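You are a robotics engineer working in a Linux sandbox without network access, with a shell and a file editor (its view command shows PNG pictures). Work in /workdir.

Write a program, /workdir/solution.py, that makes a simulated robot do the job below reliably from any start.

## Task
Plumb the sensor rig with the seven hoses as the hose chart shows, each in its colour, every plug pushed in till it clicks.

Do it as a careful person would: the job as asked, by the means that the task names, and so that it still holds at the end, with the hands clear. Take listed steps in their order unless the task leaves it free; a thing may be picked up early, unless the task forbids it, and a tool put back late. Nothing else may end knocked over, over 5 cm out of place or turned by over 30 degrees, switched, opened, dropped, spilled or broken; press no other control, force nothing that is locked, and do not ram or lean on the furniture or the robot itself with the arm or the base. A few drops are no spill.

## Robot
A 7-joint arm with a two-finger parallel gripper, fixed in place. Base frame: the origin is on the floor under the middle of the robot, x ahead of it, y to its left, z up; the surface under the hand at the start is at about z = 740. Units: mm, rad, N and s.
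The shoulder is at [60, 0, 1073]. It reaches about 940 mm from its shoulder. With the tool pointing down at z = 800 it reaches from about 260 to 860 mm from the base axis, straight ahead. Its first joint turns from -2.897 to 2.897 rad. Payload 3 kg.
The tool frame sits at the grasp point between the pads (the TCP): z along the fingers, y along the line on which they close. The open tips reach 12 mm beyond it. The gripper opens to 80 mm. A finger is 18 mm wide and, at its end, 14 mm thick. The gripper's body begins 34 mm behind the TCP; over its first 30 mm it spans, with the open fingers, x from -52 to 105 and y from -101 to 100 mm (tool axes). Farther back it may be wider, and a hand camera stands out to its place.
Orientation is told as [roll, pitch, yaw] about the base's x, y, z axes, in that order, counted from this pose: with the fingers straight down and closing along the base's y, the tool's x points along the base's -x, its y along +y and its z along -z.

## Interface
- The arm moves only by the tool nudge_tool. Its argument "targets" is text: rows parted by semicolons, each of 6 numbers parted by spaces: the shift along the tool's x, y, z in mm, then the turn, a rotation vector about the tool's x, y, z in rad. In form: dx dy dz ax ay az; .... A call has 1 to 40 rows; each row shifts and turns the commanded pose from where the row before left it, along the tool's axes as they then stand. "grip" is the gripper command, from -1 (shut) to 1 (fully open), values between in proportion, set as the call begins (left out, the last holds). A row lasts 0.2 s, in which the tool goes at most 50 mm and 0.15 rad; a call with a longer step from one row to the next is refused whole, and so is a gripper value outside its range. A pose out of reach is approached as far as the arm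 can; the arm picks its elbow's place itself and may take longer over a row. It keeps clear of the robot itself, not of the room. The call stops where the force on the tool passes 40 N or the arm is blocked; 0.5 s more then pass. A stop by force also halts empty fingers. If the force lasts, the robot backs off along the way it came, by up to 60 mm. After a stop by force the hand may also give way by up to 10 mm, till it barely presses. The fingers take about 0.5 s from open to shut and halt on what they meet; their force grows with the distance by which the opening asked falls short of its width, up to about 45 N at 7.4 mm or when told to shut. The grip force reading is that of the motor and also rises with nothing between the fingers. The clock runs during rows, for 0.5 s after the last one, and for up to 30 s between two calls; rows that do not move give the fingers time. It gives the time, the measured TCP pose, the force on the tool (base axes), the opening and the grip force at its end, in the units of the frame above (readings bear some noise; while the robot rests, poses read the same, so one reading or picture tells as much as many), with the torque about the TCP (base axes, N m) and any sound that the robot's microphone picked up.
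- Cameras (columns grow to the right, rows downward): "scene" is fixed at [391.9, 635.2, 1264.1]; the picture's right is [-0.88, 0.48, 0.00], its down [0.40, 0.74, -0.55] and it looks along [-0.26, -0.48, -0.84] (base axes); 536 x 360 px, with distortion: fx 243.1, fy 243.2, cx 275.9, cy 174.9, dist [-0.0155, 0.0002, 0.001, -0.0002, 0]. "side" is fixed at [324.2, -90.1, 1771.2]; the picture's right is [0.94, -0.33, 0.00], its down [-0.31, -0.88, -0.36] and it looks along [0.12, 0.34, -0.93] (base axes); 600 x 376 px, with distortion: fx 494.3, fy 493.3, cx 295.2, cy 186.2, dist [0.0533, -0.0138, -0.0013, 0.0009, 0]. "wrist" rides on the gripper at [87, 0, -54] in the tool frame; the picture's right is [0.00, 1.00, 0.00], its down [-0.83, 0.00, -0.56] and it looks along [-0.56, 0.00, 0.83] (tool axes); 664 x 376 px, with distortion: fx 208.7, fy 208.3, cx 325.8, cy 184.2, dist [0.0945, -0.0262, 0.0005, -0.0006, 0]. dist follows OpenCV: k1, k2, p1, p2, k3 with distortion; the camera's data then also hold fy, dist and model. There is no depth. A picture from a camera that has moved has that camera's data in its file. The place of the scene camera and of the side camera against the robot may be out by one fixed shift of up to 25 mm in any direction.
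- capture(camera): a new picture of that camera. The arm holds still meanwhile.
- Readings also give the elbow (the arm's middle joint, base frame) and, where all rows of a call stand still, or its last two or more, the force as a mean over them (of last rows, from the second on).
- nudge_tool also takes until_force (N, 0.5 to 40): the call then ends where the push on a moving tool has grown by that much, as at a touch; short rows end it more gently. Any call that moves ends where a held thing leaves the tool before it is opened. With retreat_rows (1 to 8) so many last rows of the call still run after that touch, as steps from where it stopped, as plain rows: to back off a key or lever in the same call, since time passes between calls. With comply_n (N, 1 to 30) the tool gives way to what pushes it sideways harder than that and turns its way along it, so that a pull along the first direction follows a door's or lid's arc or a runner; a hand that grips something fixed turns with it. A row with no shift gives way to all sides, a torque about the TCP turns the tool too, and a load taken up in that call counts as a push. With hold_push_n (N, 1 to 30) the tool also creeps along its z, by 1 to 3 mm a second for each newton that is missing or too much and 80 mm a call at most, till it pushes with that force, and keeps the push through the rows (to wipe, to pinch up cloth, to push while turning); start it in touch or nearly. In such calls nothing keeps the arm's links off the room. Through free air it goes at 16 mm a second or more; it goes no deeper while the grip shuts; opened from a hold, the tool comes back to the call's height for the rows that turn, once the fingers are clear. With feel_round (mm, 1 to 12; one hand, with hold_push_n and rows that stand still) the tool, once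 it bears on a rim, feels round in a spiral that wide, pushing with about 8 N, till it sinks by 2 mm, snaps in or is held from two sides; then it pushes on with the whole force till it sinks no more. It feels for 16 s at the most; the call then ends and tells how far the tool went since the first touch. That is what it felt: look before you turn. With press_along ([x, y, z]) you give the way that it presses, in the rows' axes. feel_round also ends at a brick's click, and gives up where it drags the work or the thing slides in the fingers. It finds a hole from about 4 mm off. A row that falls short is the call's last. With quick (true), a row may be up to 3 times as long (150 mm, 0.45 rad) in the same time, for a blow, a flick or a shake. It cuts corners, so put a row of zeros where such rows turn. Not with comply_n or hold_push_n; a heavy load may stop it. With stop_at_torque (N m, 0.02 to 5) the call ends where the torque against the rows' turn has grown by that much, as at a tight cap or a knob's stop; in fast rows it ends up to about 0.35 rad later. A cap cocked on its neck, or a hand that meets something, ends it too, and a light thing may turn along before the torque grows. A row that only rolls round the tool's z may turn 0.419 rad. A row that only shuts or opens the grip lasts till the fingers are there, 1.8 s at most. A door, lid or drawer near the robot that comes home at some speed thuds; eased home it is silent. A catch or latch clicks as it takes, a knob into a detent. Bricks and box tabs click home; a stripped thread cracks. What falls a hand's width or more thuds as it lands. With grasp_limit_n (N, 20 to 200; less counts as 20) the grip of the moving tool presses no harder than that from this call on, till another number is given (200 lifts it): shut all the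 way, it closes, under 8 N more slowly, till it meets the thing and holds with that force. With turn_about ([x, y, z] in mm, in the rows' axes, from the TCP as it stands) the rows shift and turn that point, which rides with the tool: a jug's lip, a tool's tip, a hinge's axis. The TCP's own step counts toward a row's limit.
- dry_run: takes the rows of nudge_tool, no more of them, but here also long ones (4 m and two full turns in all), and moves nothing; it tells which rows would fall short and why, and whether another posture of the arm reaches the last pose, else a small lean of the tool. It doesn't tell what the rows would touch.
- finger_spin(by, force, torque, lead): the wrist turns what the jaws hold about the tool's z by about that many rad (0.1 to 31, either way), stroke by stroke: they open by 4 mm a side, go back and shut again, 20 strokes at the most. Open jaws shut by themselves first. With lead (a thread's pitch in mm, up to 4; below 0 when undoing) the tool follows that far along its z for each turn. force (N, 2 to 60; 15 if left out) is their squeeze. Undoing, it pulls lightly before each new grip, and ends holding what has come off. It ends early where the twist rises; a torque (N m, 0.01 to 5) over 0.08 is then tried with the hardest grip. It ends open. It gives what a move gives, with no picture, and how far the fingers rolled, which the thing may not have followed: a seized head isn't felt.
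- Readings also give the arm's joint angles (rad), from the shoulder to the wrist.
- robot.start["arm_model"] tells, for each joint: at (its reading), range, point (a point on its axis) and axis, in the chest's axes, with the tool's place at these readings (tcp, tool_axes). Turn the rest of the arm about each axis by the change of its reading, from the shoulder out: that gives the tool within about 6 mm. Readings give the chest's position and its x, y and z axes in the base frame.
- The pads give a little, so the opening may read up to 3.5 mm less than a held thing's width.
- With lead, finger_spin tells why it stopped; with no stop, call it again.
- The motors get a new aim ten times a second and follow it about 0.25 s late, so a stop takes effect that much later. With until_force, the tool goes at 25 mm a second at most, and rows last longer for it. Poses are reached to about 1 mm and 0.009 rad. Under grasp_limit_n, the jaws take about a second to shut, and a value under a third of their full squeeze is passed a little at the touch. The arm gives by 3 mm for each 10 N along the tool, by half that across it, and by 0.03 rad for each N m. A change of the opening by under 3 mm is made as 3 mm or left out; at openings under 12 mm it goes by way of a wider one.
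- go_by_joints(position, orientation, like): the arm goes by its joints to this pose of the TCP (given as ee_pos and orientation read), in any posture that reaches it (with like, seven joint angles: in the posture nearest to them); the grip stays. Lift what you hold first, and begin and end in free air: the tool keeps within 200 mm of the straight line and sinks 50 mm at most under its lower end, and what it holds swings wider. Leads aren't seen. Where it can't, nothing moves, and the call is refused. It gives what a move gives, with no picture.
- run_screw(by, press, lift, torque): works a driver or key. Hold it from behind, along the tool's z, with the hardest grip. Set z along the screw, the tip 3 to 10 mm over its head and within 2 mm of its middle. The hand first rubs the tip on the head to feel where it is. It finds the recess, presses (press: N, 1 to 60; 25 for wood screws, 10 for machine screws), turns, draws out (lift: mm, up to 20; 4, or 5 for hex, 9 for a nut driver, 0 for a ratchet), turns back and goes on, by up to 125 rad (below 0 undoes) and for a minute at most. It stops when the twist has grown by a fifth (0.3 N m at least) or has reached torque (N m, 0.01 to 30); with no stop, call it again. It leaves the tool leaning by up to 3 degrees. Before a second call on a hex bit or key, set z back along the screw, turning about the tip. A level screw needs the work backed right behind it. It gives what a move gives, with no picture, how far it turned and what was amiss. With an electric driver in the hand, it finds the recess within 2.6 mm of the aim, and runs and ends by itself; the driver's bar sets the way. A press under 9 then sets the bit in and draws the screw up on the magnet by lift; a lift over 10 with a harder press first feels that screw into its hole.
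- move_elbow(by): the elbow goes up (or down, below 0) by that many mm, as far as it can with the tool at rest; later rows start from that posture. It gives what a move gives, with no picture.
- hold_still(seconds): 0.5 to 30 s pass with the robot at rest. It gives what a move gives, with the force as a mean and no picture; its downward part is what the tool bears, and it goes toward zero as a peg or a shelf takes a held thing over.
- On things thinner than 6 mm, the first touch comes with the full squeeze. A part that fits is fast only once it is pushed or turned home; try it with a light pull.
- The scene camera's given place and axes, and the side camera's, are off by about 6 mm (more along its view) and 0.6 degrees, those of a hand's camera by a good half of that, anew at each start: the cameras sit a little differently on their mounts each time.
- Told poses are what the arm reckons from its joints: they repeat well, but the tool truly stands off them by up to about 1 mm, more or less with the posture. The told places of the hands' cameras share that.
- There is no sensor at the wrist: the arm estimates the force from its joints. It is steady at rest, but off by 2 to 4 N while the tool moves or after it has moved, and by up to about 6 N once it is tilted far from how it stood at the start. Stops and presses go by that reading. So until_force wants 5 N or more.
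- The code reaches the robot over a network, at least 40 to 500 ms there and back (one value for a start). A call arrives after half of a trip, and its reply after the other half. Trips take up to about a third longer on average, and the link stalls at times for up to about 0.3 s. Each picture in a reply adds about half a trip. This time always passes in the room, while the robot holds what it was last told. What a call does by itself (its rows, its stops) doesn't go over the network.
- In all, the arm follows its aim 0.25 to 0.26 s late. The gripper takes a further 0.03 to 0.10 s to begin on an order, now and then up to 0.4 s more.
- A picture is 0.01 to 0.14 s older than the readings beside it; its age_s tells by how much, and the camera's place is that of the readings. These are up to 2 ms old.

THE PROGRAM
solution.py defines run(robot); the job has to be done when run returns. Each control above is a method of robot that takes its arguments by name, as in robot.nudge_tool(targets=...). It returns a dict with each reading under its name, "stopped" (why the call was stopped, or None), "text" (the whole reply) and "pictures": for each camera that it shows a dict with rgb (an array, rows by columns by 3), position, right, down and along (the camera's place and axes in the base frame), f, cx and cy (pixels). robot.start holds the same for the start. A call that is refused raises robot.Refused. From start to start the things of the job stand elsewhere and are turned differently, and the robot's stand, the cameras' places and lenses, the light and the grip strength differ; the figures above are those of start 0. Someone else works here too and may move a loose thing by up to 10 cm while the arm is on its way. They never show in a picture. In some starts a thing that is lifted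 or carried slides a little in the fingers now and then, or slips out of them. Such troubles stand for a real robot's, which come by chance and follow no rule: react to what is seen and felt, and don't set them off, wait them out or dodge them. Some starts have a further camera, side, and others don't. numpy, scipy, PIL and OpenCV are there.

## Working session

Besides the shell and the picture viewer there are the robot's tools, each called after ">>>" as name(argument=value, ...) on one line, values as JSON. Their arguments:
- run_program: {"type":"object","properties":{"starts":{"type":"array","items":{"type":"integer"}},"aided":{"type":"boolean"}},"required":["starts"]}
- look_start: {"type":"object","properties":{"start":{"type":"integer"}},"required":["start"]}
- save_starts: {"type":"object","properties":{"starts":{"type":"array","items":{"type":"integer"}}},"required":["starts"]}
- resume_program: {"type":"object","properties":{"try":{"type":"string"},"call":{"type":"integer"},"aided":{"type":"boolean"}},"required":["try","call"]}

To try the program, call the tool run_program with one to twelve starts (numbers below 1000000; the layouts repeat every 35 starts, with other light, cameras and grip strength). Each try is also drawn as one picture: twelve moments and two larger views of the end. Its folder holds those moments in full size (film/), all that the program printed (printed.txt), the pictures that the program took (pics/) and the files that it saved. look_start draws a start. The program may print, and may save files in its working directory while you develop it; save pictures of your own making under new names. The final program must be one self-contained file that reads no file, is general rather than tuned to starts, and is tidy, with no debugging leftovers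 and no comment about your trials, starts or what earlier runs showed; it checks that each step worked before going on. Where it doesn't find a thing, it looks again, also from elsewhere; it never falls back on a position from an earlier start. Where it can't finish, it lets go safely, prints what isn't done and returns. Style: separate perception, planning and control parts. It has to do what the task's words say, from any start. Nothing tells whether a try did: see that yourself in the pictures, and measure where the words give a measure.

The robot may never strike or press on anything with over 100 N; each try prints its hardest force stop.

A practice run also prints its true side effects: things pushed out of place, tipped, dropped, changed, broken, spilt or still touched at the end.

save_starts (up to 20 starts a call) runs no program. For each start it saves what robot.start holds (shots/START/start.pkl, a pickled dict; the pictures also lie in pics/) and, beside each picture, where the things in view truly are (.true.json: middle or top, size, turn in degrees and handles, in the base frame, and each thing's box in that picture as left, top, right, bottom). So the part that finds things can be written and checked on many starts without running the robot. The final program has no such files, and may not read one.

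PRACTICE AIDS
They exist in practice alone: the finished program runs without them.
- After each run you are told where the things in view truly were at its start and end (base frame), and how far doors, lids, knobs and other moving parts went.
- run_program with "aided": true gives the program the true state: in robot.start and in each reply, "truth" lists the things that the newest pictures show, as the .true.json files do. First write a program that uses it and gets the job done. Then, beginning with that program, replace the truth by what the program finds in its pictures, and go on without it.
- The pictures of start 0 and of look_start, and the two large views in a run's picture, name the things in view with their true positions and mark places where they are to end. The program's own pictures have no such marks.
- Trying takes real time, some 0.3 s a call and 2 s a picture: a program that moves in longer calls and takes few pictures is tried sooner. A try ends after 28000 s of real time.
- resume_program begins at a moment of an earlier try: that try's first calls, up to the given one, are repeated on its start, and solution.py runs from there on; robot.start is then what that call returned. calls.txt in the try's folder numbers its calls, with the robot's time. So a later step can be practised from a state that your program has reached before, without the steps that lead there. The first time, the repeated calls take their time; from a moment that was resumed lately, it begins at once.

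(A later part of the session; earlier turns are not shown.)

```bash
cd /workdir; cat src/a_head.py src/b_see.py
```

```text
"""Plumb the sensor rig with the seven hoses of the hose chart.

A lying plug is taken by its barrel with the hand leaning back over the hose. At its port the
slanted tip is pressed against the side of the port's post, which turns the plug upright between
the pads; then it is lifted into the hole and pushed home. The far end of the hose is laid out on
a free spot beside the rig, from where it is plugged in the same way.

Units are mm, rad and N, in the robot's base frame unless a name says otherwise.
"""
import itertools
from dataclasses import dataclass, replace

import cv2
import numpy as np
from scipy.optimize import brentq, least_squares, minimize
from scipy.spatial import ConvexHull
from scipy.spatial.transform import Rotation

# ======================================================================================
# The job and the shapes of its parts
# ======================================================================================

CHART = (("white", "FG"), ("white", "HV"), ("blue", "4A"), ("yellow", "2C"),
         ("red", "1B"), ("green", "3D"), ("white", "PE"))

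# The rig's frame: x to its back, y to its left, z up, with the origin on the bench under port V.
PORTS = {"1": (32, 38, 55), "2": (32, -38, 55), "3": (-32, 38, 55), "4": (-32, -38, 55),
         "V": (0, 0, 55), "A": (28, -119.3, 45), "B": (28, -175.4, 45),
         "C": (-30, -119.3, 45), "D": (-30, -175.4, 45), "P": (107.6, 46, 69),
         "E": (107.6, -26, 59), "F": (107.6, -74, 59), "G": (107.6, -136.2, 59),
         "H": (107.6, -184.3, 59)}
# Boxes of the rig as x from, x to, y from, y to, top.
BLOCKS = ((-81, 140, -217, 106, 12), (-65, 54, -62, 62, 40), (-65, 51, -200, -94, 30),
          (70, 127, -205, -115, 44), (70, 127, -93, -7, 44), (69, 128, 16, 92, 54),
          (-21, 5, 62, 106, 41))
POST_RADIUS = 7.6
BENCH_Z = 740.0
MAT = 8.0

# A plug is measured from the middle of its coloured barrel; its tip ends in a ball.
BARREL_RADIUS, BARREL_HALF, TIP, BALL = 6.5, 12.0, 22.0, 2.6
# The edges of one half of a plug seen from its side, from (along, across) to (along, across).
PLUG_EDGES = np.array([[(21.8, 0), (21, 1.7)], [(19, 2.6), (13.5, 2.6)], [(12.4, 0), (12.4, 2)], [(12.4, 3.8), (12.2, 5.6)],
                       [(11, 6.5), (4, 6.5)], [(3, 6.5), (-11, 6.5)], [(-12.2, 5.8), (-12.4, 4.5)],
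                       [(-12.4, 3), (-12.4, 0)], [(-13.5, 3.9), (-19, 3)], [(-20.2, 2), (-20.2, 0)]])

UP = np.array([0.0, 0.0, 1.0])
deg = np.radians


# ======================================================================================
# Geometry
# ======================================================================================

def unit(vector):
    return np.asarray(vector, float) / np.linalg.norm(vector)


def level(heading):
    """The level unit vector with this heading."""
    return np.array([np.cos(heading), np.sin(heading), 0.0])


def heading_of(vector):
    return np.arctan2(vector[1], vector[0])


def wrap(angle):
    return (angle + np.pi) % (2 * np.pi) - np.pi


def tool_axes(heading, tilt):
    """The tool's axes with the camera's side towards `heading` and lowered by `tilt`."""
    ahead = level(heading)
    x = ahead * np.cos(tilt) - UP * np.sin(tilt)
    z = -UP * np.cos(tilt) - ahead * np.sin(tilt)
    return np.column_stack([x, np.cross(z, x), z])


@dataclass
class Pose:
    """A pose of the tool whose fingers close along a level line."""
    position: np.ndarray
    heading: float
    tilt: float

    @property
    def axes(self):
        return tool_axes(self.heading, self.tilt)

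    def to_base(self, points):
        return points @ self.axes.T + self.position

    def to_tool(self, points):
        return (points - self.position) @ self.axes

    def shifted(self, shift):
        return replace(self, position=self.position + shift)

    def at_height(self, z):
        return self.shifted(UP * (z - self.position[2]))

    @staticmethod
    def placing(point_in_tool, point, heading, tilt):
        """The pose that brings a point of the tool to a point of the room."""
        return Pose(point - tool_axes(heading, tilt) @ point_in_tool, heading, tilt)


@dataclass
class Rig:
    origin: np.ndarray
    yaw: float

    @property
    def axes(self):
        return Rotation.from_euler("z", self.yaw).as_matrix()

    def to_base(self, points):
        return np.asarray(points, float) @ self.axes.T + self.origin

    def to_rig(self, points):
        return (np.asarray(points, float) - self.origin) @ self.axes

    def port(self, name):
        return self.to_base(PORTS[name])

    def floor(self, points):
        """The height of the bench or of the rig's blocks under points."""
        x, y, _ = np.moveaxis(self.to_rig(points), -1, 0)
        tops = [top * ((x > x0) & (x < x1) & (y > y0) & (y < y1)) for x0, x1, y0, y1, top in BLOCKS]
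        return self.origin[2] + np.max(tops, axis=0)


@dataclass
class Plug:
    """The middle of a plug's barrel and the direction of its tip."""
    centre: np.ndarray
    axis: np.ndarray


@dataclass
class Hold:
    """How a plug sits in the hand: the middle of its barrel in the tool's frame, and the angle
    by which the hand leans back over the hose from standing square on the plug."""
    centre: np.ndarray
    lean: float

    @property
    def axis(self):
        return np.array([np.cos(self.lean), 0.0, np.sin(self.lean)])

    @property
    def ball(self):
        return self.centre + (TIP - BALL) * self.axis

    @property
    def pivot(self):
        """The plug turns about the point where it leaves the pads at their rear edge."""
        return self.centre - self.axis * min(BARREL_HALF, (self.centre[0] + 8) / max(0.05, self.axis[0]))

    @property
    def sound(self):
        """Whether the barrel sticks out far enough to be plugged in, and is still held firmly."""
        return -1.5 < (self.centre - self.pivot) @ self.axis and self.centre @ self.axis < 17

    def turned_to(self, ball):
        """The hold after the plug has turned between the pads till its tip is at this point."""
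        way = ball - self.pivot
        turned = Hold(np.zeros(3), np.arctan2(way[2], way[0]))
        return replace(turned, centre=ball - turned.ball)

    def upright(self, tilt):
        """The hold after the plug has been turned to hang straight down from a hand with this tilt."""
        down = np.array([np.sin(tilt), 0.0, np.cos(tilt)])
        return self.turned_to(self.pivot + down * np.linalg.norm(self.ball - self.pivot))


def prism(profile, y_from, y_to):
    return np.array([(x, y, z) for x, z in profile for y in (y_from, y_to)], float)


def finger_corners(opening):
    """Corner points of the two fingers in the tool's frame."""
    half = opening / 2
    finger = np.vstack([prism([(-9, 12), (9, 12)], half, half + 14), prism([(-11, -34), (11, -34)], half, half + 36)])
    return [finger, finger * [1, -1, 1]]


HAND = (prism([(21, -34), (-21, -34), (32, -95), (-32, -95), (32, -126), (-32, -126)], -102, 102),
        prism([(-52, -45), (-20, -45), (-52, -95), (-20, -95)], -23, 23),
        prism([(97, -47), (77, -61), (90, -80), (110, -66)], -22, 22),
        prism([(90, -63), (93, -72), (28, -92), (30, -101)], -10, 10),
        np.array([55 * level(angle) + [0, 0, z] for angle in deg(np.arange(0, 360, 45)) for z in (-126, -320)]))
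PALM_EDGE = np.array([(x, y, z) for x, z in ((22, -33), (22, -45), (-21, -33)) for y in range(-100, 101, 10)], float)
SHOULDER = np.array([60.0, 0.0, 1073.0])
UPPER_ARM, FOREARM, WRIST = 327.0, 393.0, 207.0
WRIST_STOP = deg(135)   # the middle of the angles that the last joint cannot take
CAMERA, CAMERA_LOOKS = np.array([87.0, 0.0, -54.0]), np.array([-0.56, 0.0, 0.83])

# ======================================================================================
# Perception
# ======================================================================================

class View:
    """A picture with its camera.

    `error` is the camera's shift and turn on its mount, `gains` undo its colour cast, `pose` is that
    of the hand it rides on, and `covers` are the corner points of the hand's parts in front of it.
    """

    def __init__(self, picture, error=np.zeros(6), gains=np.ones(3), pose=None, covers=()):
        self.picture, self.gains, self.pose, self.covers = picture, gains, pose, covers
        self.rgb = picture["rgb"]
        self._likeness = {}
        u, _, vt = np.linalg.svd(np.column_stack([picture[k] for k in ("right", "down", "along")]))
        self.told_axes = u @ vt
        self.focal = np.array([picture["f"], picture.get("fy", picture["f"])])
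        self.middle = np.array([picture["cx"], picture["cy"]])
        self.lens = picture.get("dist", [0.0] * 5)
        self.correct(error)

    def correct(self, error):
        self.position = np.array(self.picture["position"], float) + self.told_axes @ error[:3]
        self.axes = self.told_axes @ Rotation.from_rotvec(error[3:]).as_matrix()

    def project(self, points):
        """Pixels of points (..., 3); what lies behind the camera lands far outside the picture."""
        local = (points - self.position) @ self.axes
        depth = np.maximum(local[..., 2], 1.0)
        x, y = local[..., 0] / depth, local[..., 1] / depth
        r2 = x * x + y * y
        k1, k2, p1, p2, k3 = self.lens[:5]
        gain = 1 + r2 * (k1 + r2 * (k2 + r2 * k3))
        pixels = np.stack([x * gain + 2 * p1 * x * y + p2 * (r2 + 2 * x * x),
                           y * gain + 2 * p2 * x * y + p1 * (r2 + 2 * y * y)], -1)
        pixels = pixels * self.focal + self.middle
        pixels[r2 > 3.3] = -1000.0
        return pixels

    def shows(self, points, border=0):
        pixels = self.project(points)
        size = np.array(self.rgb.shape[1::-1])
        return np.all((pixels >= border) & (pixels <= size - 1 - border), axis=-1)

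    def sample(self, image, points, outside=0.0):
        """Values of an image of this view at the pixels of points (..., 3)."""
        pixels = self.project(points).astype(np.float32)
        rows = pixels.reshape(-1, pixels.shape[-2], 2)
        values = cv2.remap(image, rows, None, cv2.INTER_LINEAR, borderValue=outside)
        return values.reshape(pixels.shape[:-1] + image.shape[2:])

    def likeness(self, colour):
        """An image that is about 1 higher on a hose of this colour than around it; NaN if covered."""
        if colour not in self._likeness:
            rgb = cv2.GaussianBlur(self.rgb * self.gains, (0, 0), 0.6).astype(np.float32)
            r, g, b = np.moveaxis(rgb / (rgb.max(-1, keepdims=True) + 10), -1, 0)
            if colour == "white":
                image = np.log(rgb.min(-1) + 25) / 0.35
            else:
                image = {"red": (r - g - (g - b).clip(0)) / 0.55, "yellow": (np.minimum(r, g) - b - 0.1) / 0.45,
                         "blue": (b - g - 0.04) / 0.4, "green": (g - np.maximum(r, b)) / 0.42}[colour].clip(0, 1.1)
            for corners in self.covers:
                pixels = self.project(self.pose.to_base(corners)).astype(np.int32)
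                cv2.fillConvexPoly(image, cv2.convexHull(pixels[pixels[:, 0] > -1000]), float("nan"))
            self._likeness[colour] = image
        return self._likeness[colour]

    def colour_at(self, colour, points):
        return self.sample(self.likeness(colour), points, np.nan)


def level_grid(centre, half_x, half_y, step):
    """Points (rows along y, columns along x, 3) of a level rectangle."""
    x, y = np.meshgrid(np.arange(-half_x, half_x + step / 2, step),
                       np.arange(-half_y, half_y + step / 2, step))
    return np.stack([x, y, np.zeros_like(x)], -1) + centre


def find_rig(view):
    """Search a view for the pattern of the orange port caps; gives (caps matched, rig)."""
    step, pad = 3.0, 80
    red, green, blue = np.moveaxis(view.rgb.astype(np.float32), -1, 0)
    orange = np.minimum(red - green, 2.5 * (green - blue) + 10).clip(0) / (red + green + blue + 40)
    grid = level_grid(np.array([540.0, 0.0, BENCH_Z]), 450, 750, step)
    caps = {}
    for height in {port[2] for port in PORTS.values()}:
        seen = cv2.GaussianBlur(view.sample(orange, grid + UP * height), (0, 0), 1.3)
        spots = cv2.GaussianBlur(cv2.morphologyEx(seen, cv2.MORPH_TOPHAT, np.ones((9, 9))), (0, 0), 1)
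        caps[height] = np.pad(((spots - 0.01) / 0.05).clip(0, 1), pad)
    rows, columns = grid.shape[:2]
    best = (0.0, None)
    for yaw in deg(np.arange(-180, 180, 2.0)):
        votes = np.zeros((rows, columns), np.float32)
        for x, y, height in Rig(np.zeros(3), yaw).to_base(list(PORTS.values())):
            row, column = round(y / step) + pad, round(x / step) + pad
            votes += caps[round(height, 1)][row:row + rows, column:column + columns]
        _, score, _, (column, row) = cv2.minMaxLoc(cv2.GaussianBlur(votes, (0, 0), 1))
        if score > best[0]:
            best = (score, Rig(grid[row, column], yaw))
    return best


def match_port(view, guess, reach):
    """Find an empty port's ring within `reach` of a guess; gives (likeness, place on its level)."""
    step, half = 0.4, 6.4
    if not view.shows(guess[None], 8)[0]:
        return 0.0, guess
    radius = np.linalg.norm(level_grid(np.zeros(3), half, half, step), axis=-1)
    ring = cv2.GaussianBlur((radius > 3.2).astype(np.float32), (0, 0), 1.3)
    warmth = view.rgb[..., 0].astype(np.float32) - view.rgb[..., 2]
    patch = view.sample(warmth, level_grid(guess, reach + half, reach + half, step))
    scores = cv2.matchTemplate(patch, ring, cv2.TM_CCOEFF_NORMED, mask=(radius < 6.2).astype(np.float32))
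    scores = np.nan_to_num(scores, posinf=0, neginf=0)
    _, score, _, (column, row) = cv2.minMaxLoc(scores)
    if min(row, column) == 0 or max(row, column) == len(scores) - 1:
        return 0.0, guess

    def peak(before, after):
        return 0.5 * (before - after) / min(before - 2 * score + after, -1e-6)

    x = column + peak(scores[row, column - 1], scores[row, column + 1])
    y = row + peak(scores[row - 1, column], scores[row + 1, column])
    return score, guess + np.array([x * step - reach, y * step - reach, 0.0])


def fit_rig(views, rig, error, free_camera, names=tuple(PORTS)):
    """Refine the rig's pose, and the camera's mounting if free, from the empty ports in the views.

    Gives (rig, camera error, number of sightings that agree).
    """
    values = np.r_[rig.origin, rig.yaw, error]
    first = values.copy()
    slack = np.r_[30, 30, 0.15, 0.2, 8, 8, 8, 0.02, 0.02, 0.02]
    if not free_camera:
        slack[2], slack[4:] = 0.01, slack[4:] * 1e-4
    agreeing = 0
    for reach in (16.0, 6.0, 4.0):
        sightings = []
        for view in views:
            view.correct(values[4:])
            found = {name: match_port(view, Rig(values[:3], values[3]).port(name), reach) for name in names}
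            found = {name: place for name, (score, place) in found.items() if score > 0.75}
            if found:
                pixels = view.project(np.array(list(found.values())))
                sightings.append((view, np.array([PORTS[name] for name in found]), pixels))
        if not sightings:
            return rig, error, 0

        def misfit(scaled):
            trial = first + scaled * slack
            misses = []
            for view, ports, pixels in sightings:
                view.correct(trial[4:])
                misses.append((view.project(Rig(trial[:3], trial[3]).to_base(ports)) - pixels).ravel())
            return np.r_[np.concatenate(misses), 0.4 * scaled]

        result = least_squares(misfit, (values - first) / slack, loss="soft_l1", f_scale=0.5)
        values = first + result.x * slack
        agreeing = int(np.sum(np.linalg.norm(result.fun[:-10].reshape(-1, 2), axis=1) < 1.5))
    return Rig(values[:3], values[3]), values[4:], agreeing


def colour_gains(views, rig):
    """The factors that make the top of the rig's grey block read neutral."""
    top = rig.to_base(level_grid(UP * BLOCKS[1][4], 50, 50, 5))
    pixels = np.concatenate([view.sample(view.rgb, top)[view.shows(top)] for view in views])
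    grey = np.median(pixels, axis=0)
    return grey.mean() / grey


def known_mean(values, axis=None, unknown=np.nan):
    """The mean of the values that are not NaN."""
    known = np.isfinite(values)
    count = known.sum(axis)
    return np.where(count > 0, np.where(known, values, 0).sum(axis) / np.maximum(count, 1), unknown)


def barrel_outline(plug, eye, grow):
    """Points on the outline of a barrel, enlarged by `grow`, as seen from `eye`.

    Gives four rows: the two sides, then the end at the tip and the end at the hose.
    """
    ray = unit(plug.centre - eye)
    side = unit(np.cross(plug.axis, ray))
    bulge = np.cross(plug.axis, side) * np.sign(plug.axis @ ray)
    along = np.outer(np.linspace(-9.5, 9.5, 6), plug.axis)
    angles = deg([-58, -48, -38, 38, 48, 58])
    radius, half = BARREL_RADIUS + grow, BARREL_HALF + grow
    end = half * plug.axis + radius * (np.outer(np.sin(angles), side) + np.outer(np.cos(angles), bulge))
    return plug.centre + np.stack([along + radius * side, along - radius * side, end, -end])


def outline_contrasts(view, colour, plug, width):
    """How much more of the colour lies inside than outside the four parts of a plug's outline."""
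    rings = np.stack([barrel_outline(plug, view.position, grow) for grow in (-width, width)])
    inner, outer = view.colour_at(colour, rings)
    return known_mean((inner - outer).clip(-0.5, 1.5), axis=1)


def outline_match(views, colour, plug, width):
    return known_mean(np.array([outline_contrasts(view, colour, plug, width) for view in views]), 0, 0.0).mean()


def barrel_score(views, colour, plug):
    """How well the views, which may disagree a little, show an evenly coloured barrel at this place."""
    slips = level_grid(np.zeros(3), 2.4, 2.4, 1.2).reshape(-1, 1, 3)
    scores = []
    for view in views:
        core, inside, around = (view.colour_at(colour, slips + barrel_outline(plug, view.position, grow).reshape(-1, 3))
                                for grow in (-5.5, -3, 2.5))
        inside = np.hstack([core, inside])
        seen = np.isfinite(inside).all(axis=1) & (np.isfinite(around).mean(axis=1) > 0.7)
        if seen.mean() > 0.5:
            dimmest, brightest = np.percentile(inside[seen], [15, 85], axis=1)
            set_off = np.minimum(1.0, dimmest - np.nanpercentile(around[seen], 75, axis=1))
            scores.append(np.max(set_off - (brightest - dimmest - 0.6).clip(0)))
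    return float(np.mean(scores)) if scores else 0.0


def hose_behind(views, colour, plug):
    """How clearly a hose leaves the end of the plug that is taken for its rear; middling if that is hidden."""
    scores = []
    for view in views:
        side = unit(np.cross(plug.axis, plug.centre - view.position))
        behind = plug.centre - np.outer([24, 27, 30, 33, 36], plug.axis)
        fan = view.colour_at(colour, behind[:, None] + np.outer(np.arange(-9, 9.1, 1.5), side))
        scores.append(known_mean(fan[:, 2:-2].max(axis=1) - np.median(fan, axis=1)))
    return known_mean(np.array(scores), unknown=0.5)


def fit_plug(views, colour, guess, rests_at=None, widths=(2.2, 1.2)):
    """Fit a plug to its outlines in the views, lying flat at the height `rests_at` if that is given."""
    def plug_at(values):
        rise, z = (0.0, rests_at) if rests_at is not None else (values[3] / 12, values[4])
        return Plug(np.r_[values[:2], z], level(values[2] / 12) * np.cos(rise) + UP * np.sin(rise))

    values = np.r_[guess.centre[:2], 12 * heading_of(guess.axis), 12 * np.arcsin(guess.axis[2]), guess.centre[2]]
    values = values[:3 if rests_at is not None else 5]
    for width in widths:
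        simplex = values + np.vstack([np.zeros(len(values)), np.eye(len(values)) * max(width, 0.8)])
        options = {"initial_simplex": simplex, "xatol": 0.06 * width, "fatol": 0.002 * width ** 2}
        values = minimize(lambda trial: -outline_match(views, colour, plug_at(trial), width), values,
                          method="Nelder-Mead", options=options).x
    return plug_at(values)


def barrel_kernels(angle, step):
    """Averaging kernels for three strips inside a flat barrel and four strips around it."""
    grid = level_grid(np.zeros(3), 20, 20, step)
    along, across = grid @ level(angle), grid @ level(angle + np.pi / 2)

    def strip(along_at, along_half, across_at, across_half):
        weights = ((along_half - np.abs(along - along_at)) / step + 0.5).clip(0, 1)
        weights *= ((across_half - np.abs(across - across_at)) / step + 0.5).clip(0, 1)
        return (weights / weights.sum()).astype(np.float32)

    return ([strip(0, 9, offset, 1.5) for offset in (-3.7, 0, 3.7)],
            [strip(0, 9, offset, 1.5) for offset in (-10, 10)]
            + [(strip(end, 2, -6, 1.5) + strip(end, 2, 6, 1.5)) / 2 for end in (-17.5, 17.5)])


def barrel_guesses(views, colour, rig, centre, reach, heights):
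    """Rough places of barrels around a point, the likeliest first."""
    step = 2.0
    angles = deg(np.arange(0, 180, 15))
    kernels = [barrel_kernels(angle, step) for angle in angles]
    grid = level_grid(centre * [1, 1, 0], reach + 20, reach + 20, step)
    scores = np.zeros((len(heights), len(angles)) + grid.shape[:2], np.float32)
    for i, height in enumerate(heights):
        maps = [view.colour_at(colour, grid + UP * height) for view in views]
        seen = [cv2.erode(np.isfinite(m).astype(np.uint8), np.ones((11, 11)), borderValue=0) for m in maps]
        for image, valid in zip(maps, seen):
            image = np.nan_to_num(image, nan=float(known_mean(image, unknown=0.0)))
            for j, (inside, around) in enumerate(kernels):
                contrast = (np.min([cv2.filter2D(image, -1, kernel) for kernel in inside], axis=0)
                            - np.max([cv2.filter2D(image, -1, kernel) for kernel in around], axis=0))
                scores[i, j] += contrast.clip(-0.3, 1) * valid
        scores[i] /= np.maximum(np.sum(seen, axis=0), 1 if len(heights) < 3 else 2)
        scores[i][:, rig.floor(grid) > height - 3] = 0
    best = scores.max(axis=(0, 1))
    guesses = []
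    while len(guesses) < 10:
        _, score, _, (column, row) = cv2.minMaxLoc(best)
        if score < 0.25:
            break
        i, j = np.unravel_index(scores[:, :, row, column].argmax(), scores.shape[:2])
        guesses.append(Plug(grid[row, column] + UP * heights[i], level(angles[j])))
        cv2.circle(best, (column, row), 6, 0.0, -1)
    return guesses


def rest_plug(views, colour, guess, rig):
    """Fit a loose plug; one that is about level with the bench or a mat is taken to lie flat on it."""
    heights = rig.origin[2] + BARREL_RADIUS + np.array([0.0, MAT])
    if guess.centre[2] > heights[1] + 1:
        guess = fit_plug(views, colour, guess)
        if guess.centre[2] > heights[1] + 6:
            return guess
    return max((fit_plug(views, colour, guess, height) for height in heights),
               key=lambda plug: outline_match(views, colour, plug, 1.2))


def measure_plug(close, distant, colour, guess, rig, as_supplied):
    """Fit a plug in close views from its side and from above; once moved, its hose may prop up its rear."""
    rough = rest_plug(distant + close, colour, guess, rig)
    plug = fit_plug(close, colour, rough, widths=(2.2, 1.2, 0.8, 0.5))
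    if outline_match(close[:1], colour, plug, 1.2) < 0.35:
        plug = rough
    flat = (-14 if as_supplied else -5) < np.degrees(np.arcsin(plug.axis[2])) < (14 if as_supplied else 8)
    if flat and plug.centre[2] < rig.origin[2] + MAT + BARREL_RADIUS + 4:
        plug = fit_plug(close[1:], colour, plug, plug.centre[2])
    return plug


def is_plug(views, colour, plug, rig):
    """Whether a fitted barrel is a loose plug; much else is white, so a white one has to show its hose."""
    return (barrel_score(views, colour, plug) > 0.6 and abs(plug.axis[2]) < 0.85
            and -4 < plug.centre[2] - BARREL_RADIUS - rig.floor(plug.centre) < 40
            and (colour != "white" or hose_behind(views, colour, plug) > 0.45))


def loose_plugs(views, colour, rig, centre, reach, on_rig):
    """The plugs of a colour that lie within `reach` of a point."""
    heights = rig.origin[2] + BARREL_RADIUS + MAT * np.arange(9 if on_rig else 2)
    plugs = []
    for guess in barrel_guesses(views, colour, rig, centre, reach, heights):
        if all(np.linalg.norm(guess.centre - other.centre) > 18 for other in plugs):
            plug = rest_plug(views, colour, guess, rig)
            plug = max(plug, replace(plug, axis=-plug.axis), key=lambda facing: hose_behind(views, colour, facing))
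            if is_plug(views, colour, plug, rig) and all(np.linalg.norm(plug.centre - other.centre) > 14 for other in plugs):
                plugs.append(plug)
    return plugs


def held_match(view, hold, offsets):
    """How well a view shows the held plug when that is shifted by offsets (along, across).

    In the hand's shade a plug may be darker or lighter than what is behind it, so any step in
    colour counts for an edge; steps along the barrel count against it.
    """
    image = cv2.GaussianBlur(np.log(view.rgb.astype(np.float32) + 15), (0, 0), 0.8)

    def colours(points):
        places = hold.centre + (offsets[:, None] + points.reshape(-1, 2)) @ np.array([hold.axis, [0, 1, 0]])
        return view.sample(image, view.pose.to_base(places)).reshape(len(offsets), *points.shape[:2], 3)

    def strength(steps):
        return np.tanh(np.linalg.norm(steps, axis=-1) / 0.5).reshape(len(offsets), -1).mean(axis=1)

    ends = np.array([PLUG_EDGES, PLUG_EDGES * [1, -1]]).reshape(-1, 2, 2)
    way = ends[:, 1:] - ends[:, :1]
    normals = 0.6 * way[..., ::-1] * [1, -1] / np.linalg.norm(way, axis=-1, keepdims=True)
    edges = ends[:, :1] + way * np.linspace(0, 1, 5)[:, None]
    barrel = colours(level_grid(np.zeros(3), 10, 4, 2)[..., :2])
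    return strength((colours(edges + normals) - colours(edges - normals)).mean(axis=2)) - 0.7 * strength(np.diff(barrel, axis=2))


def fit_held(views, hold):
    """Find how far a held plug has slid along its axis, and its place across it; gives (score, hold)."""
    best = np.zeros(2)
    for reach, step in (((21, 2.5), 0.5), ((0.6, 0.6), 0.1)):
        offsets = best + level_grid(np.zeros(3), *reach, step).reshape(-1, 3)[:, :2]
        scores = np.mean([held_match(view, hold, offsets) for view in views], axis=0)
        scores -= 0.04 * np.tanh((offsets[:, 0] / 6) ** 2)
        best = offsets[scores.argmax()]
    return float(scores.max()), replace(hold, centre=hold.centre + best[0] * hold.axis + [0, best[1], 0])
```

```bash
cd /workdir; cat src/c_plan.py src/d_arm.py
```

```text
# ======================================================================================
# Planning
# ======================================================================================

OPENING = 27.0          # wide enough for a barrel, narrow enough to pass beside the next one
TRAVEL_Z = 925.0        # above the arches of the plugged hoses
FREE_Z = 975.0          # no plugged hose can be pulled up so far
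HANGING_Z = 1080.0      # a held hose hangs free of the bench
CROSSING_Z = 1200.0     # it hangs free of the rig and its hoses
LAY_DISTANCE = 220.0    # from a port to where the far plug of its hose is laid
FULL_STRETCH = 700.0    # from the shoulder to the wrist
LEAST_LEAN = deg(29)    # of a hold that can be swung upright in a port

# What stands around the rig, in its frame: the chart that leans behind it and a bin on its right.
CHART_FACE = np.array([(160 + 0.36 * z, y, z) for y in range(-330, 221, 15) for z in range(0, 311, 15)])
BIN = level_grid(np.array([120.0, -620.0, 130.0]), 120, 120, 20).reshape(-1, 3)


def ring(centre, radius):
    return np.array([centre + radius * level(angle) for angle in deg(np.arange(0, 360, 45))])


def distance_to_segments(point, segments):
    """The level distance from a point to the nearest of some segments."""
    distances = [np.inf]
    for start, end in segments:
        way, offset = (end - start)[:2], (point - start)[:2]
        distances.append(np.linalg.norm(offset - way * np.clip(offset @ way / (way @ way), 0, 1)))
    return min(distances)


def hose_span(plug):
    """The stretch that a plug and its half of a folded hose take up on a mat."""
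    return plug.centre + TIP * plug.axis, plug.centre - 160 * plug.axis


class Obstacles:
    """Points on everything rigid that the hand could meet."""

    def __init__(self, rig, seated, lying, mats):
        tops = [np.stack(np.meshgrid(np.linspace(x0, x1, (x1 - x0) // 8), np.linspace(y0, y1, (y1 - y0) // 8), top), -1)
                for x0, x1, y0, y1, top in BLOCKS]
        beside_mats = mats.outside(rig.to_base(CHART_FACE * [0, 1, 0] + CHART_FACE[0] * [1, 0, 0])) > 130
        points = [rig.to_base(part.reshape(-1, 3)) for part in tops + [CHART_FACE[beside_mats], BIN]]
        points += [ring(rig.port(name), 8) for name in PORTS]
        points += [ring(rig.port(name) + UP * height, radius)
                   for name in seated for height, radius in ((12, 6.5), (24, 6.5), (33, 3))]
        for plug in lying:
            side = unit(np.cross(plug.axis, UP))
            points.append([plug.centre + along * plug.axis + BARREL_RADIUS * out
                           for along in (-12, -4, 4, 12) for out in (side, UP, -side)])
        self.points = np.concatenate(points)
        self.ground = rig.origin[2] + MAT
        self._planes = {}

    def clearance(self, pose, opening):
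        """How far the hand stays from everything; the fingers, which have to go close, get 4 mm extra."""
        if opening not in self._planes:
            self._planes[opening] = [np.unique(ConvexHull(part).equations.round(6), axis=0)
                                     for part in finger_corners(opening) + list(HAND)]
        near = pose.to_tool(self.points[np.linalg.norm(self.points - pose.position, axis=1) < 340])
        gaps = [(near @ planes[:, :3].T + planes[:, 3]).max(axis=1).min(initial=99) for planes in self._planes[opening]]
        above_ground = pose.to_base(np.concatenate(HAND))[:, 2].min() - self.ground + MAT
        return min(gaps[0] + 4, gaps[1] + 4, above_ground, *gaps[2:])


def crowding(clearance):
    return 3 * max(0.0, 9 - clearance)


def stretch(position, axes):
    """How far the wrist is from the shoulder with the tool at this place."""
    way = position - WRIST * axes[:, 2] - SHOULDER
    along = way @ axes[:, 2]
    return np.hypot(along, np.sqrt(max(0.0, way @ way - along ** 2)) - 88)


def wrist_angle(pose):
    """About where the last joint stands at a pose, with the elbow up."""
    axes = pose.axes
    way = pose.position - WRIST * axes[:, 2] - SHOULDER
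    length = np.clip(stretch(pose.position, axes), 100, FOREARM + UPPER_ARM - 5)
    dip = np.arccos((FOREARM ** 2 + length ** 2 - UPPER_ARM ** 2) / (2 * FOREARM * length)) - np.arcsin(unit(way)[2])
    x, y, _ = (level(heading_of(way)) * np.cos(dip) - UP * np.sin(dip)) @ axes
    return WRIST_STOP - np.pi + wrap(np.arctan2(y, -x) - WRIST_STOP + np.pi)


def near_wrist_stop(pose):
    """A cost that grows as a pose nears the angles that the last joint cannot take."""
    margin = abs(np.degrees(wrap(wrist_angle(pose) - WRIST_STOP)))
    return max(0.0, 35 - margin) + 4 * max(0.0, 24 - margin)


def unwound(pose, wrist=None):
    """A pose's heading, counted so that turning between two of them avoids the wrist's stop."""
    by_wrist = heading_of(pose.position) + np.pi - (wrist_angle(pose) if wrist is None else wrist)
    return by_wrist + wrap(pose.heading - by_wrist)


def overreach(pose):
    """A cost that grows as the arm has to stretch for a pose."""
    length = stretch(pose.position, pose.axes)
    return 0.5 * max(0.0, length - 650) + 5 * max(0.0, length - FULL_STRETCH)


def leaned_into_reach(position, axes):
    """The tool's axes, leaned away from the shoulder as far as it takes to reach a place."""
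    if stretch(position, axes) <= FULL_STRETCH + 5:
        return axes
    outward = unit(position - SHOULDER)
    hinge, most = unit(np.cross(axes[:, 2], outward)), max(0.0, np.arccos(axes[:, 2] @ outward) - deg(25))

    def leaned(angle):
        return Rotation.from_rotvec(angle * hinge).as_matrix() @ axes

    def excess(angle):
        return stretch(position, leaned(angle)) - FULL_STRETCH - 5

    return leaned(most if excess(most) > 0 else brentq(excess, 0, most))


def viewing(point, heading, tilt, distance):
    """The pose from which the hand's camera looks at a point."""
    return Pose.placing(CAMERA + CAMERA_LOOKS * distance, point, heading, tilt)


def grasp(plug, lean, skew=0.0):
    """The pose that takes a lying plug, the fingertips just clear of the ground, and the hold it gives."""
    axis, down = np.array([np.cos(lean), 0, np.sin(lean)]), np.array([-np.sin(lean), 0, np.cos(lean)])
    depth = 12 * np.cos(lean) + 9 * abs(np.sin(lean)) - BARREL_RADIUS + 1
    hold = Hold(5 * max(0.0, lean / deg(45)) * axis + depth * down, lean)
    return Pose.placing(hold.centre, plug.centre, heading_of(plug.axis) + skew, -lean - np.arcsin(plug.axis[2])), hold


def ground_gap(plug, pose):
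    """How far the fingertips of a grasp are above the ground that the plug rests on."""
    sine, cosine = abs(plug.axis[2]), np.linalg.norm(plug.axis[:2])
    ground = plug.centre[2] - max(BARREL_HALF * sine + BARREL_RADIUS * cosine, (TIP - BALL) * sine + BALL)
    return pose.to_base(finger_corners(OPENING)[0])[:, 2].min() - ground


def plan_grasps(plug, obstacles):
    """The free ways to take a plug as (cost, pose, hold), the best first."""
    options = []
    for lean, skew in itertools.product((45, 40, 35, 30, 15, 0, -15), (0, 10, -10, 20, -20)):
        pose, hold = grasp(plug, deg(lean), deg(skew))
        clearance = obstacles.clearance(pose, OPENING)
        if clearance > 1 and abs(pose.tilt) < deg(55) and stretch(pose.position, pose.axes) < FULL_STRETCH - 3:
            cost = 45 - lean + 100 * (hold.lean < LEAST_LEAN) + 0.9 * abs(skew) + crowding(clearance + 4)
            options.append((cost + overreach(pose) + 0.2 * near_wrist_stop(pose), pose, hold))
    return sorted(options, key=lambda option: option[0])


def side_looks(pose, obstacles):
    """Poses beside a grasp from which the camera sees whether the plug lies flat, the freest first."""
    left = level(pose.heading + np.pi / 2)
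    looks = [pose.shifted(UP * height + left * side) for height, side in ((70, 110), (70, -110), (120, 130), (120, -130))]
    room = [min(obstacles.clearance(look, OPENING), 60) - 0.3 * look.position[2] for look in looks]
    return [looks[i] for i in np.argsort(room)[::-1] if obstacles.clearance(looks[i], OPENING) > 15]


@dataclass
class Insertion:
    """The poses with the slanted tip just short of the port's post, with the plug turned upright
    against the post, and with the plug home."""
    at_post: Pose
    turned: Pose
    home: Pose

    @staticmethod
    def into(port, hold, heading, tilt):
        upright = hold.upright(tilt)
        touching = port - (POST_RADIUS + BALL) * level(heading) - 3.5 * UP
        return Insertion(Pose.placing(hold.ball, touching - 4.5 * level(heading), heading, tilt),
                         Pose.placing(upright.ball, touching, heading, tilt),
                         Pose.placing(upright.centre, port + UP * BARREL_HALF, heading, tilt))


def plan_insertions(port, hold, hose_from, obstacles):
    """The free ways to plug into a port, the best first; the hose had best trail towards `hose_from`."""
    options = []
    for heading, tilt in itertools.product(deg(np.arange(0, 360, 10)), (10, 15, 20, 25, 30)):
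        insertion = Insertion.into(port, hold, heading, deg(tilt))
        clearance = min(obstacles.clearance(insertion.at_post, 12.0) + 2, obstacles.clearance(insertion.home, 22.0))
        if clearance > 1 and stretch(insertion.home.position, insertion.home.axes) < FULL_STRETCH - 8:
            off_line = abs(np.degrees(wrap(heading - heading_of(port - hose_from))))
            cost = 0.2 * off_line + 1.2 * abs(tilt - 21) + crowding(clearance) + near_wrist_stop(insertion.home)
            options.append((cost, insertion))
    return [option[1] for option in sorted(options, key=lambda option: option[0])]


class Mats:
    """The parts of the two mats that the hoses took up: flat ground to lay plugs on."""

    def __init__(self, rig, plugs):
        self.height = rig.origin[2] + MAT + BARREL_RADIUS
        self.edges = []
        for on_left in (True, False):
            side = [plug for plug in plugs if (rig.to_rig(plug.centre)[1] > 0) == on_left]
            if side:
                behind = -unit(sum(plug.axis * np.sign(plug.axis @ (rig.origin - plug.centre)) for plug in side))
                corners = np.concatenate([ring(plug.centre + way * behind, 10) for plug in side for way in (0, 140)])
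                self.edges.append(ConvexHull(corners[:, :2]).equations)
        if not self.edges:
            raise Trouble("no hoses were found")

    def outside(self, points):
        """How far points lie off the mats."""
        return np.min([(points[..., :2] @ edges[:, :2].T + edges[:, 2]).max(axis=-1) for edges in self.edges], axis=0)

    def cost_of_lying(self, centre, heading, obstacles, spare):
        """How hard it would be to take up a plug that is laid down here, and that plug."""
        plug = Plug(np.r_[centre[:2], self.height], level(heading))
        spans = [hose_span(other) for other in spare]
        room = min(distance_to_segments(plug.centre + along * plug.axis, spans) for along in (-30, 10, 50))
        cost = 3 * max(0.0, 50 - room) + 0.2 * max(0.0, 100 - room) + 2 * max(0.0, self.outside(centre) + 15)
        if cost > 150:
            return 150 + cost, plug
        steep, shallow = (grasp(plug, deg(lean))[0] for lean in (35, 45))
        return (cost + 0.4 * near_wrist_stop(steep) + overreach(shallow)
                + crowding(obstacles.clearance(steep.shifted(-10 * plug.axis), OPENING))
                + 0.3 * crowding(obstacles.clearance(shallow, OPENING))), plug


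def plan_lay_out(rig, ports, taken, mats, obstacles, spare):
    """Choose the port to be plugged first and where the far plug of the hose is laid meanwhile.

    Gives (cost, port, far plug).
    """
    options = []
    for name, heading in itertools.product(ports, deg(np.arange(0, 360, 3))):
        port = rig.port(name)
        cost, plug = mats.cost_of_lying(port + LAY_DISTANCE * level(heading), heading, obstacles, spare)
        over_rig = np.mean(rig.floor(port + np.outer(np.arange(0, LAY_DISTANCE, 10), level(heading))) > rig.origin[2])
        other = rig.port(ports.replace(name, ""))
        twist = abs(unwound(Pose(other, heading_of(other - port), 0)) - unwound(Pose(plug.centre, heading, 0)))
        effort = 40 * over_rig + 12 * twist + 0.02 * np.linalg.norm(plug.centre - taken.centre)
        options.append((cost + effort, name, plug))
    return min(options, key=lambda option: option[0])


def plan_set_down(plug, anchor, mats, obstacles, spare):
    """A handier place for an awkward plug, near where it lay and, if plugged, within its hose's reach."""
    options = []
    for heading in deg(np.arange(0, 360, 10)):
        if anchor is None:
            places = [(plug.centre + distance * level(heading), heading_of(plug.axis) + deg(turn))
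                      for distance in (50, 100, 150, 200, 260) for turn in (-90, -45, 0, 45, 90)]
        else:
            places = [(anchor + distance * level(heading), heading) for distance in (180, 200, 220)]
        for centre, facing in places:
            cost, place = mats.cost_of_lying(centre, facing, obstacles, spare)
            effort = 0.05 * np.linalg.norm(place.centre - plug.centre) + 4 * (1 - place.axis @ plug.axis)
            options.append((cost + effort, place))
    return min(options, key=lambda option: option[0])[1]


def has_twin(plug, plugs, rig):
    """Whether a plug still lies as supplied: beside the other end of its hose, facing the rig."""
    return plug.axis @ unit(rig.origin - plug.centre) > 0.3 and any(
        other is not plug and other.axis @ plug.axis > 0.85 and np.linalg.norm(other.centre - plug.centre) < 60
        for other in plugs)


# ======================================================================================
# Control
# ======================================================================================

# Ways to shed a hose from the hand: ahead and left in mm, tilt and turn in degrees.
ESCAPES = ((-40, 0, 15, 0), (-40, 0, 15, 0), (0, 50, 0, -30), (0, -100, 0, 60), (60, 50, -30, -30),
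           (50, 0, -30, 0), (-30, 50, 30, 45), (-30, -100, 30, -90), (0, 50, -30, 45), (0, 0, 0, 0))


class Trouble(Exception):
    """A step that did not work out."""


class Arm:
    """The robot's controls in terms of poses."""

    def __init__(self, robot):
        self.robot = robot
        self.reading = robot.start
        self.aim = self.pose.position
        self.clicked = False
        self.popped = False

    def note(self, reply):
        """Keep a reply's readings and sounds."""
        if "ee_pos" in reply and "orientation" in reply:
            self.reading = reply
        self.clicked |= "snap" in str(reply.get("heard"))
        self.popped |= "pop" in str(reply.get("heard"))
        return reply

    @property
    def axes(self):
        return Rotation.from_euler("xyz", self.reading["orientation"]).as_matrix() @ np.diag([-1.0, 1.0, -1.0])

    @property
    def pose(self):
        axes = self.axes
        return Pose(np.array(self.reading["ee_pos"], float),
                    np.arctan2(axes[0, 1], -axes[1, 1]), np.arctan2(-axes[2, 0], -axes[2, 2]))

    @property
    def force(self):
        return np.array(self.reading.get("mean force") or self.reading["force"], float)

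    @property
    def width(self):
        return self.reading["grip_width"]

    @property
    def wound_heading(self):
        """The hand's heading, counted on as the wrist has turned."""
        return unwound(self.pose, self.reading["joint angles"][6])

    def _rows(self, poses, step, turn):
        """Rows that lead through the poses in steps of at most `step` and `turn`."""
        rows, position, axes = [], self.aim, self.axes
        start = np.r_[position, self.wound_heading, self.pose.tilt]
        for pose in poses:
            turning = wrap(pose.heading - start[3])
            if abs(turning) > deg(10) or near_wrist_stop(pose) == 0:
                turning = unwound(pose) - start[3]
            change = np.r_[pose.position - start[:3], turning, pose.tilt - start[4]]
            count = int(max(1, np.ceil(np.linalg.norm(change[:3]) / step), np.ceil(np.linalg.norm(change[3:]) / turn)))
            for stage in start + np.outer(np.arange(1, count + 1) / count, change):
                way = stage[:3] - position
                twist = Rotation.from_matrix(axes.T @ leaned_into_reach(stage[:3], tool_axes(*stage[3:]))).as_rotvec()
                parts = int(np.linalg.norm(twist) / (1.05 * turn)) + 1
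                for _ in range(parts):
                    rows.append(np.r_[axes.T @ way, twist] / parts)
                    axes = axes @ Rotation.from_rotvec(twist / parts).as_matrix()
                position = stage[:3]
            start = start + change
        return rows

    @staticmethod
    def _text(rows):
        return "; ".join(" ".join("%.5f" % value for value in row) for row in rows)

    def _send(self, rows, end, **options):
        """Run rows that end at the position `end`; tells whether all of them ran."""
        for first in range(0, len(rows), 40):
            if self.note(self.robot.nudge_tool(targets=self._text(rows[first:first + 40]), **options))["stopped"]:
                self.aim = self.pose.position
                return False
        self.aim = end
        return True

    def reaches(self, *poses):
        if stretch(poses[-1].position, poses[-1].axes) > FULL_STRETCH + 5:
            return False
        return "every row is in reach" in self.robot.dry_run(targets=self._text(self._rows(poses, 250, 0.7)[:40]))

    def feel(self, *poses, speed=20.0, force=7.0, **options):
        """Move slowly through poses; tells whether something was touched on the way."""
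        return not self._send(self._rows(poses, speed * 0.2, 0.05), poses[-1].position, until_force=force, **options)

    def move(self, *poses, speed=240.0, **options):
        """Move through free air."""
        ran = self._send(self._rows(poses, speed * 0.2, 0.14), poses[-1].position, **options)
        miss = self.pose.position - self.aim
        self.aim = self.aim + miss * (1.0 if np.linalg.norm(miss) > 3 else 0.4)
        wanted = leaned_into_reach(poses[-1].position, poses[-1].axes)
        if not ran or np.linalg.norm(miss) > 12 or (self.axes * wanted).sum() < 2.98:
            raise Trouble(self.reading["stopped"] or "a pose was out of reach")

    def shift(self, *shifts, rest=0, **options):
        """Shift the commanded pose by one vector a row, then stand still for `rest` rows."""
        rows = [np.r_[self.axes.T @ shift, 0, 0, 0] for shift in shifts] + [np.zeros(6)] * rest
        return self._send(rows, self.aim + np.sum(shifts, axis=0), **options)

    def rock(self, turn, point, shift):
        """Turn the hand about a point of the room while shifting it; tells whether nothing stopped it."""
        row = np.r_[self.axes.T @ shift, self.axes.T @ turn] / 3
        return self._send([row] * 3, self.aim + shift + np.cross(turn, self.aim - point),
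                          turn_about=self.pose.to_tool(point).tolist())

    def grip(self, opening, **options):
        self.shift(rest=1, grip=opening / 40 - 1, **options)

    def unfold(self):
        """Bring the arm by its joints back into an easy posture, high over the bench."""
        bearing = heading_of(self.pose.position)
        posture = [bearing, -0.25, 0.0, 2.4, 0.0, 1.0, -0.8]
        for radius, height in ((450, HANGING_Z), (520, HANGING_Z + 60), (400, HANGING_Z - 40)):
            try:
                self.note(self.robot.go_by_joints(position=(radius * level(bearing) + UP * height).tolist(),
                                                  orientation=[0.0, 0.0, float(wrap(bearing + 0.8))], like=posture))
                break
            except self.robot.Refused:
                continue
        self.aim = self.pose.position

    @property
    def skew(self):
        """How far the shoulder has turned away from the hand."""
        return abs(wrap(self.reading["joint angles"][0] - heading_of(self.pose.position - WRIST * self.axes[:, 2] - SHOULDER)))

    def raise_elbow(self):
        """The elbow wanders off to a side as the hand turns, which brings joints to their stops."""
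        if self.skew > 0.35:
            self.note(self.robot.move_elbow(by=250))

    def withdraw(self):
        """Rise from among the hoses, backing out from under any that has caught on the hand."""
        for ahead, left, tilt, turn in ESCAPES:
            here = self.pose
            if here.position[2] > FREE_Z - 10 or not self.feel(here.at_height(FREE_Z), speed=25, force=9):
                return
            here = self.pose.shifted(UP * -10)
            aside = here.shifted(ahead * level(here.heading) + left * level(here.heading + np.pi / 2))
            self.feel(here, replace(aside, heading=here.heading + deg(turn), tilt=np.clip(here.tilt + deg(tilt), -0.8, 0.9)), speed=25)
        raise Trouble("the hand is caught in the hoses")

    def over(self, pose):
        """The way to a pose above the hoses: straight up from here if need be, then across."""
        here = self.pose
        rise = [here.at_height(TRAVEL_Z)] if here.position[2] < TRAVEL_Z - 10 else []
        return rise + [pose.at_height(max(TRAVEL_Z, pose.position[2]))]


class Eye:
    """The hand's camera."""

    def __init__(self, arm):
        self.arm = arm
        self.error = np.zeros(6)
        self.gains = np.ones(3)

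    def look(self):
        picture = self.arm.note(self.arm.robot.capture(camera="wrist"))["pictures"]["wrist"]
        return View(picture, self.error, self.gains, self.arm.pose, finger_corners(self.arm.width) + [PALM_EDGE])

    def look_from(self, *choices):
        """A view from the first of some poses that is in reach."""
        for pose in choices:
            way = self.arm.over(pose)
            if self.arm.reaches(*way):
                self.arm.move(*way)
                return self.look()
        raise Trouble("no place to look from is in reach")

    def look_over(self, point, offsets, turn=0.0):
        """Views of a point from the robot's side, the hand offset (outward, sideways) for each."""
        outward = heading_of(point)
        return [self.look_from(*[
            viewing(point + (out - back) * level(outward) + side * level(outward + np.pi / 2),
                    outward + np.pi + turn + deg(twist), deg(-12), 280)
            for twist in (0, 45, -45) for back in (0, 60, 120)]) for out, side in offsets]
```

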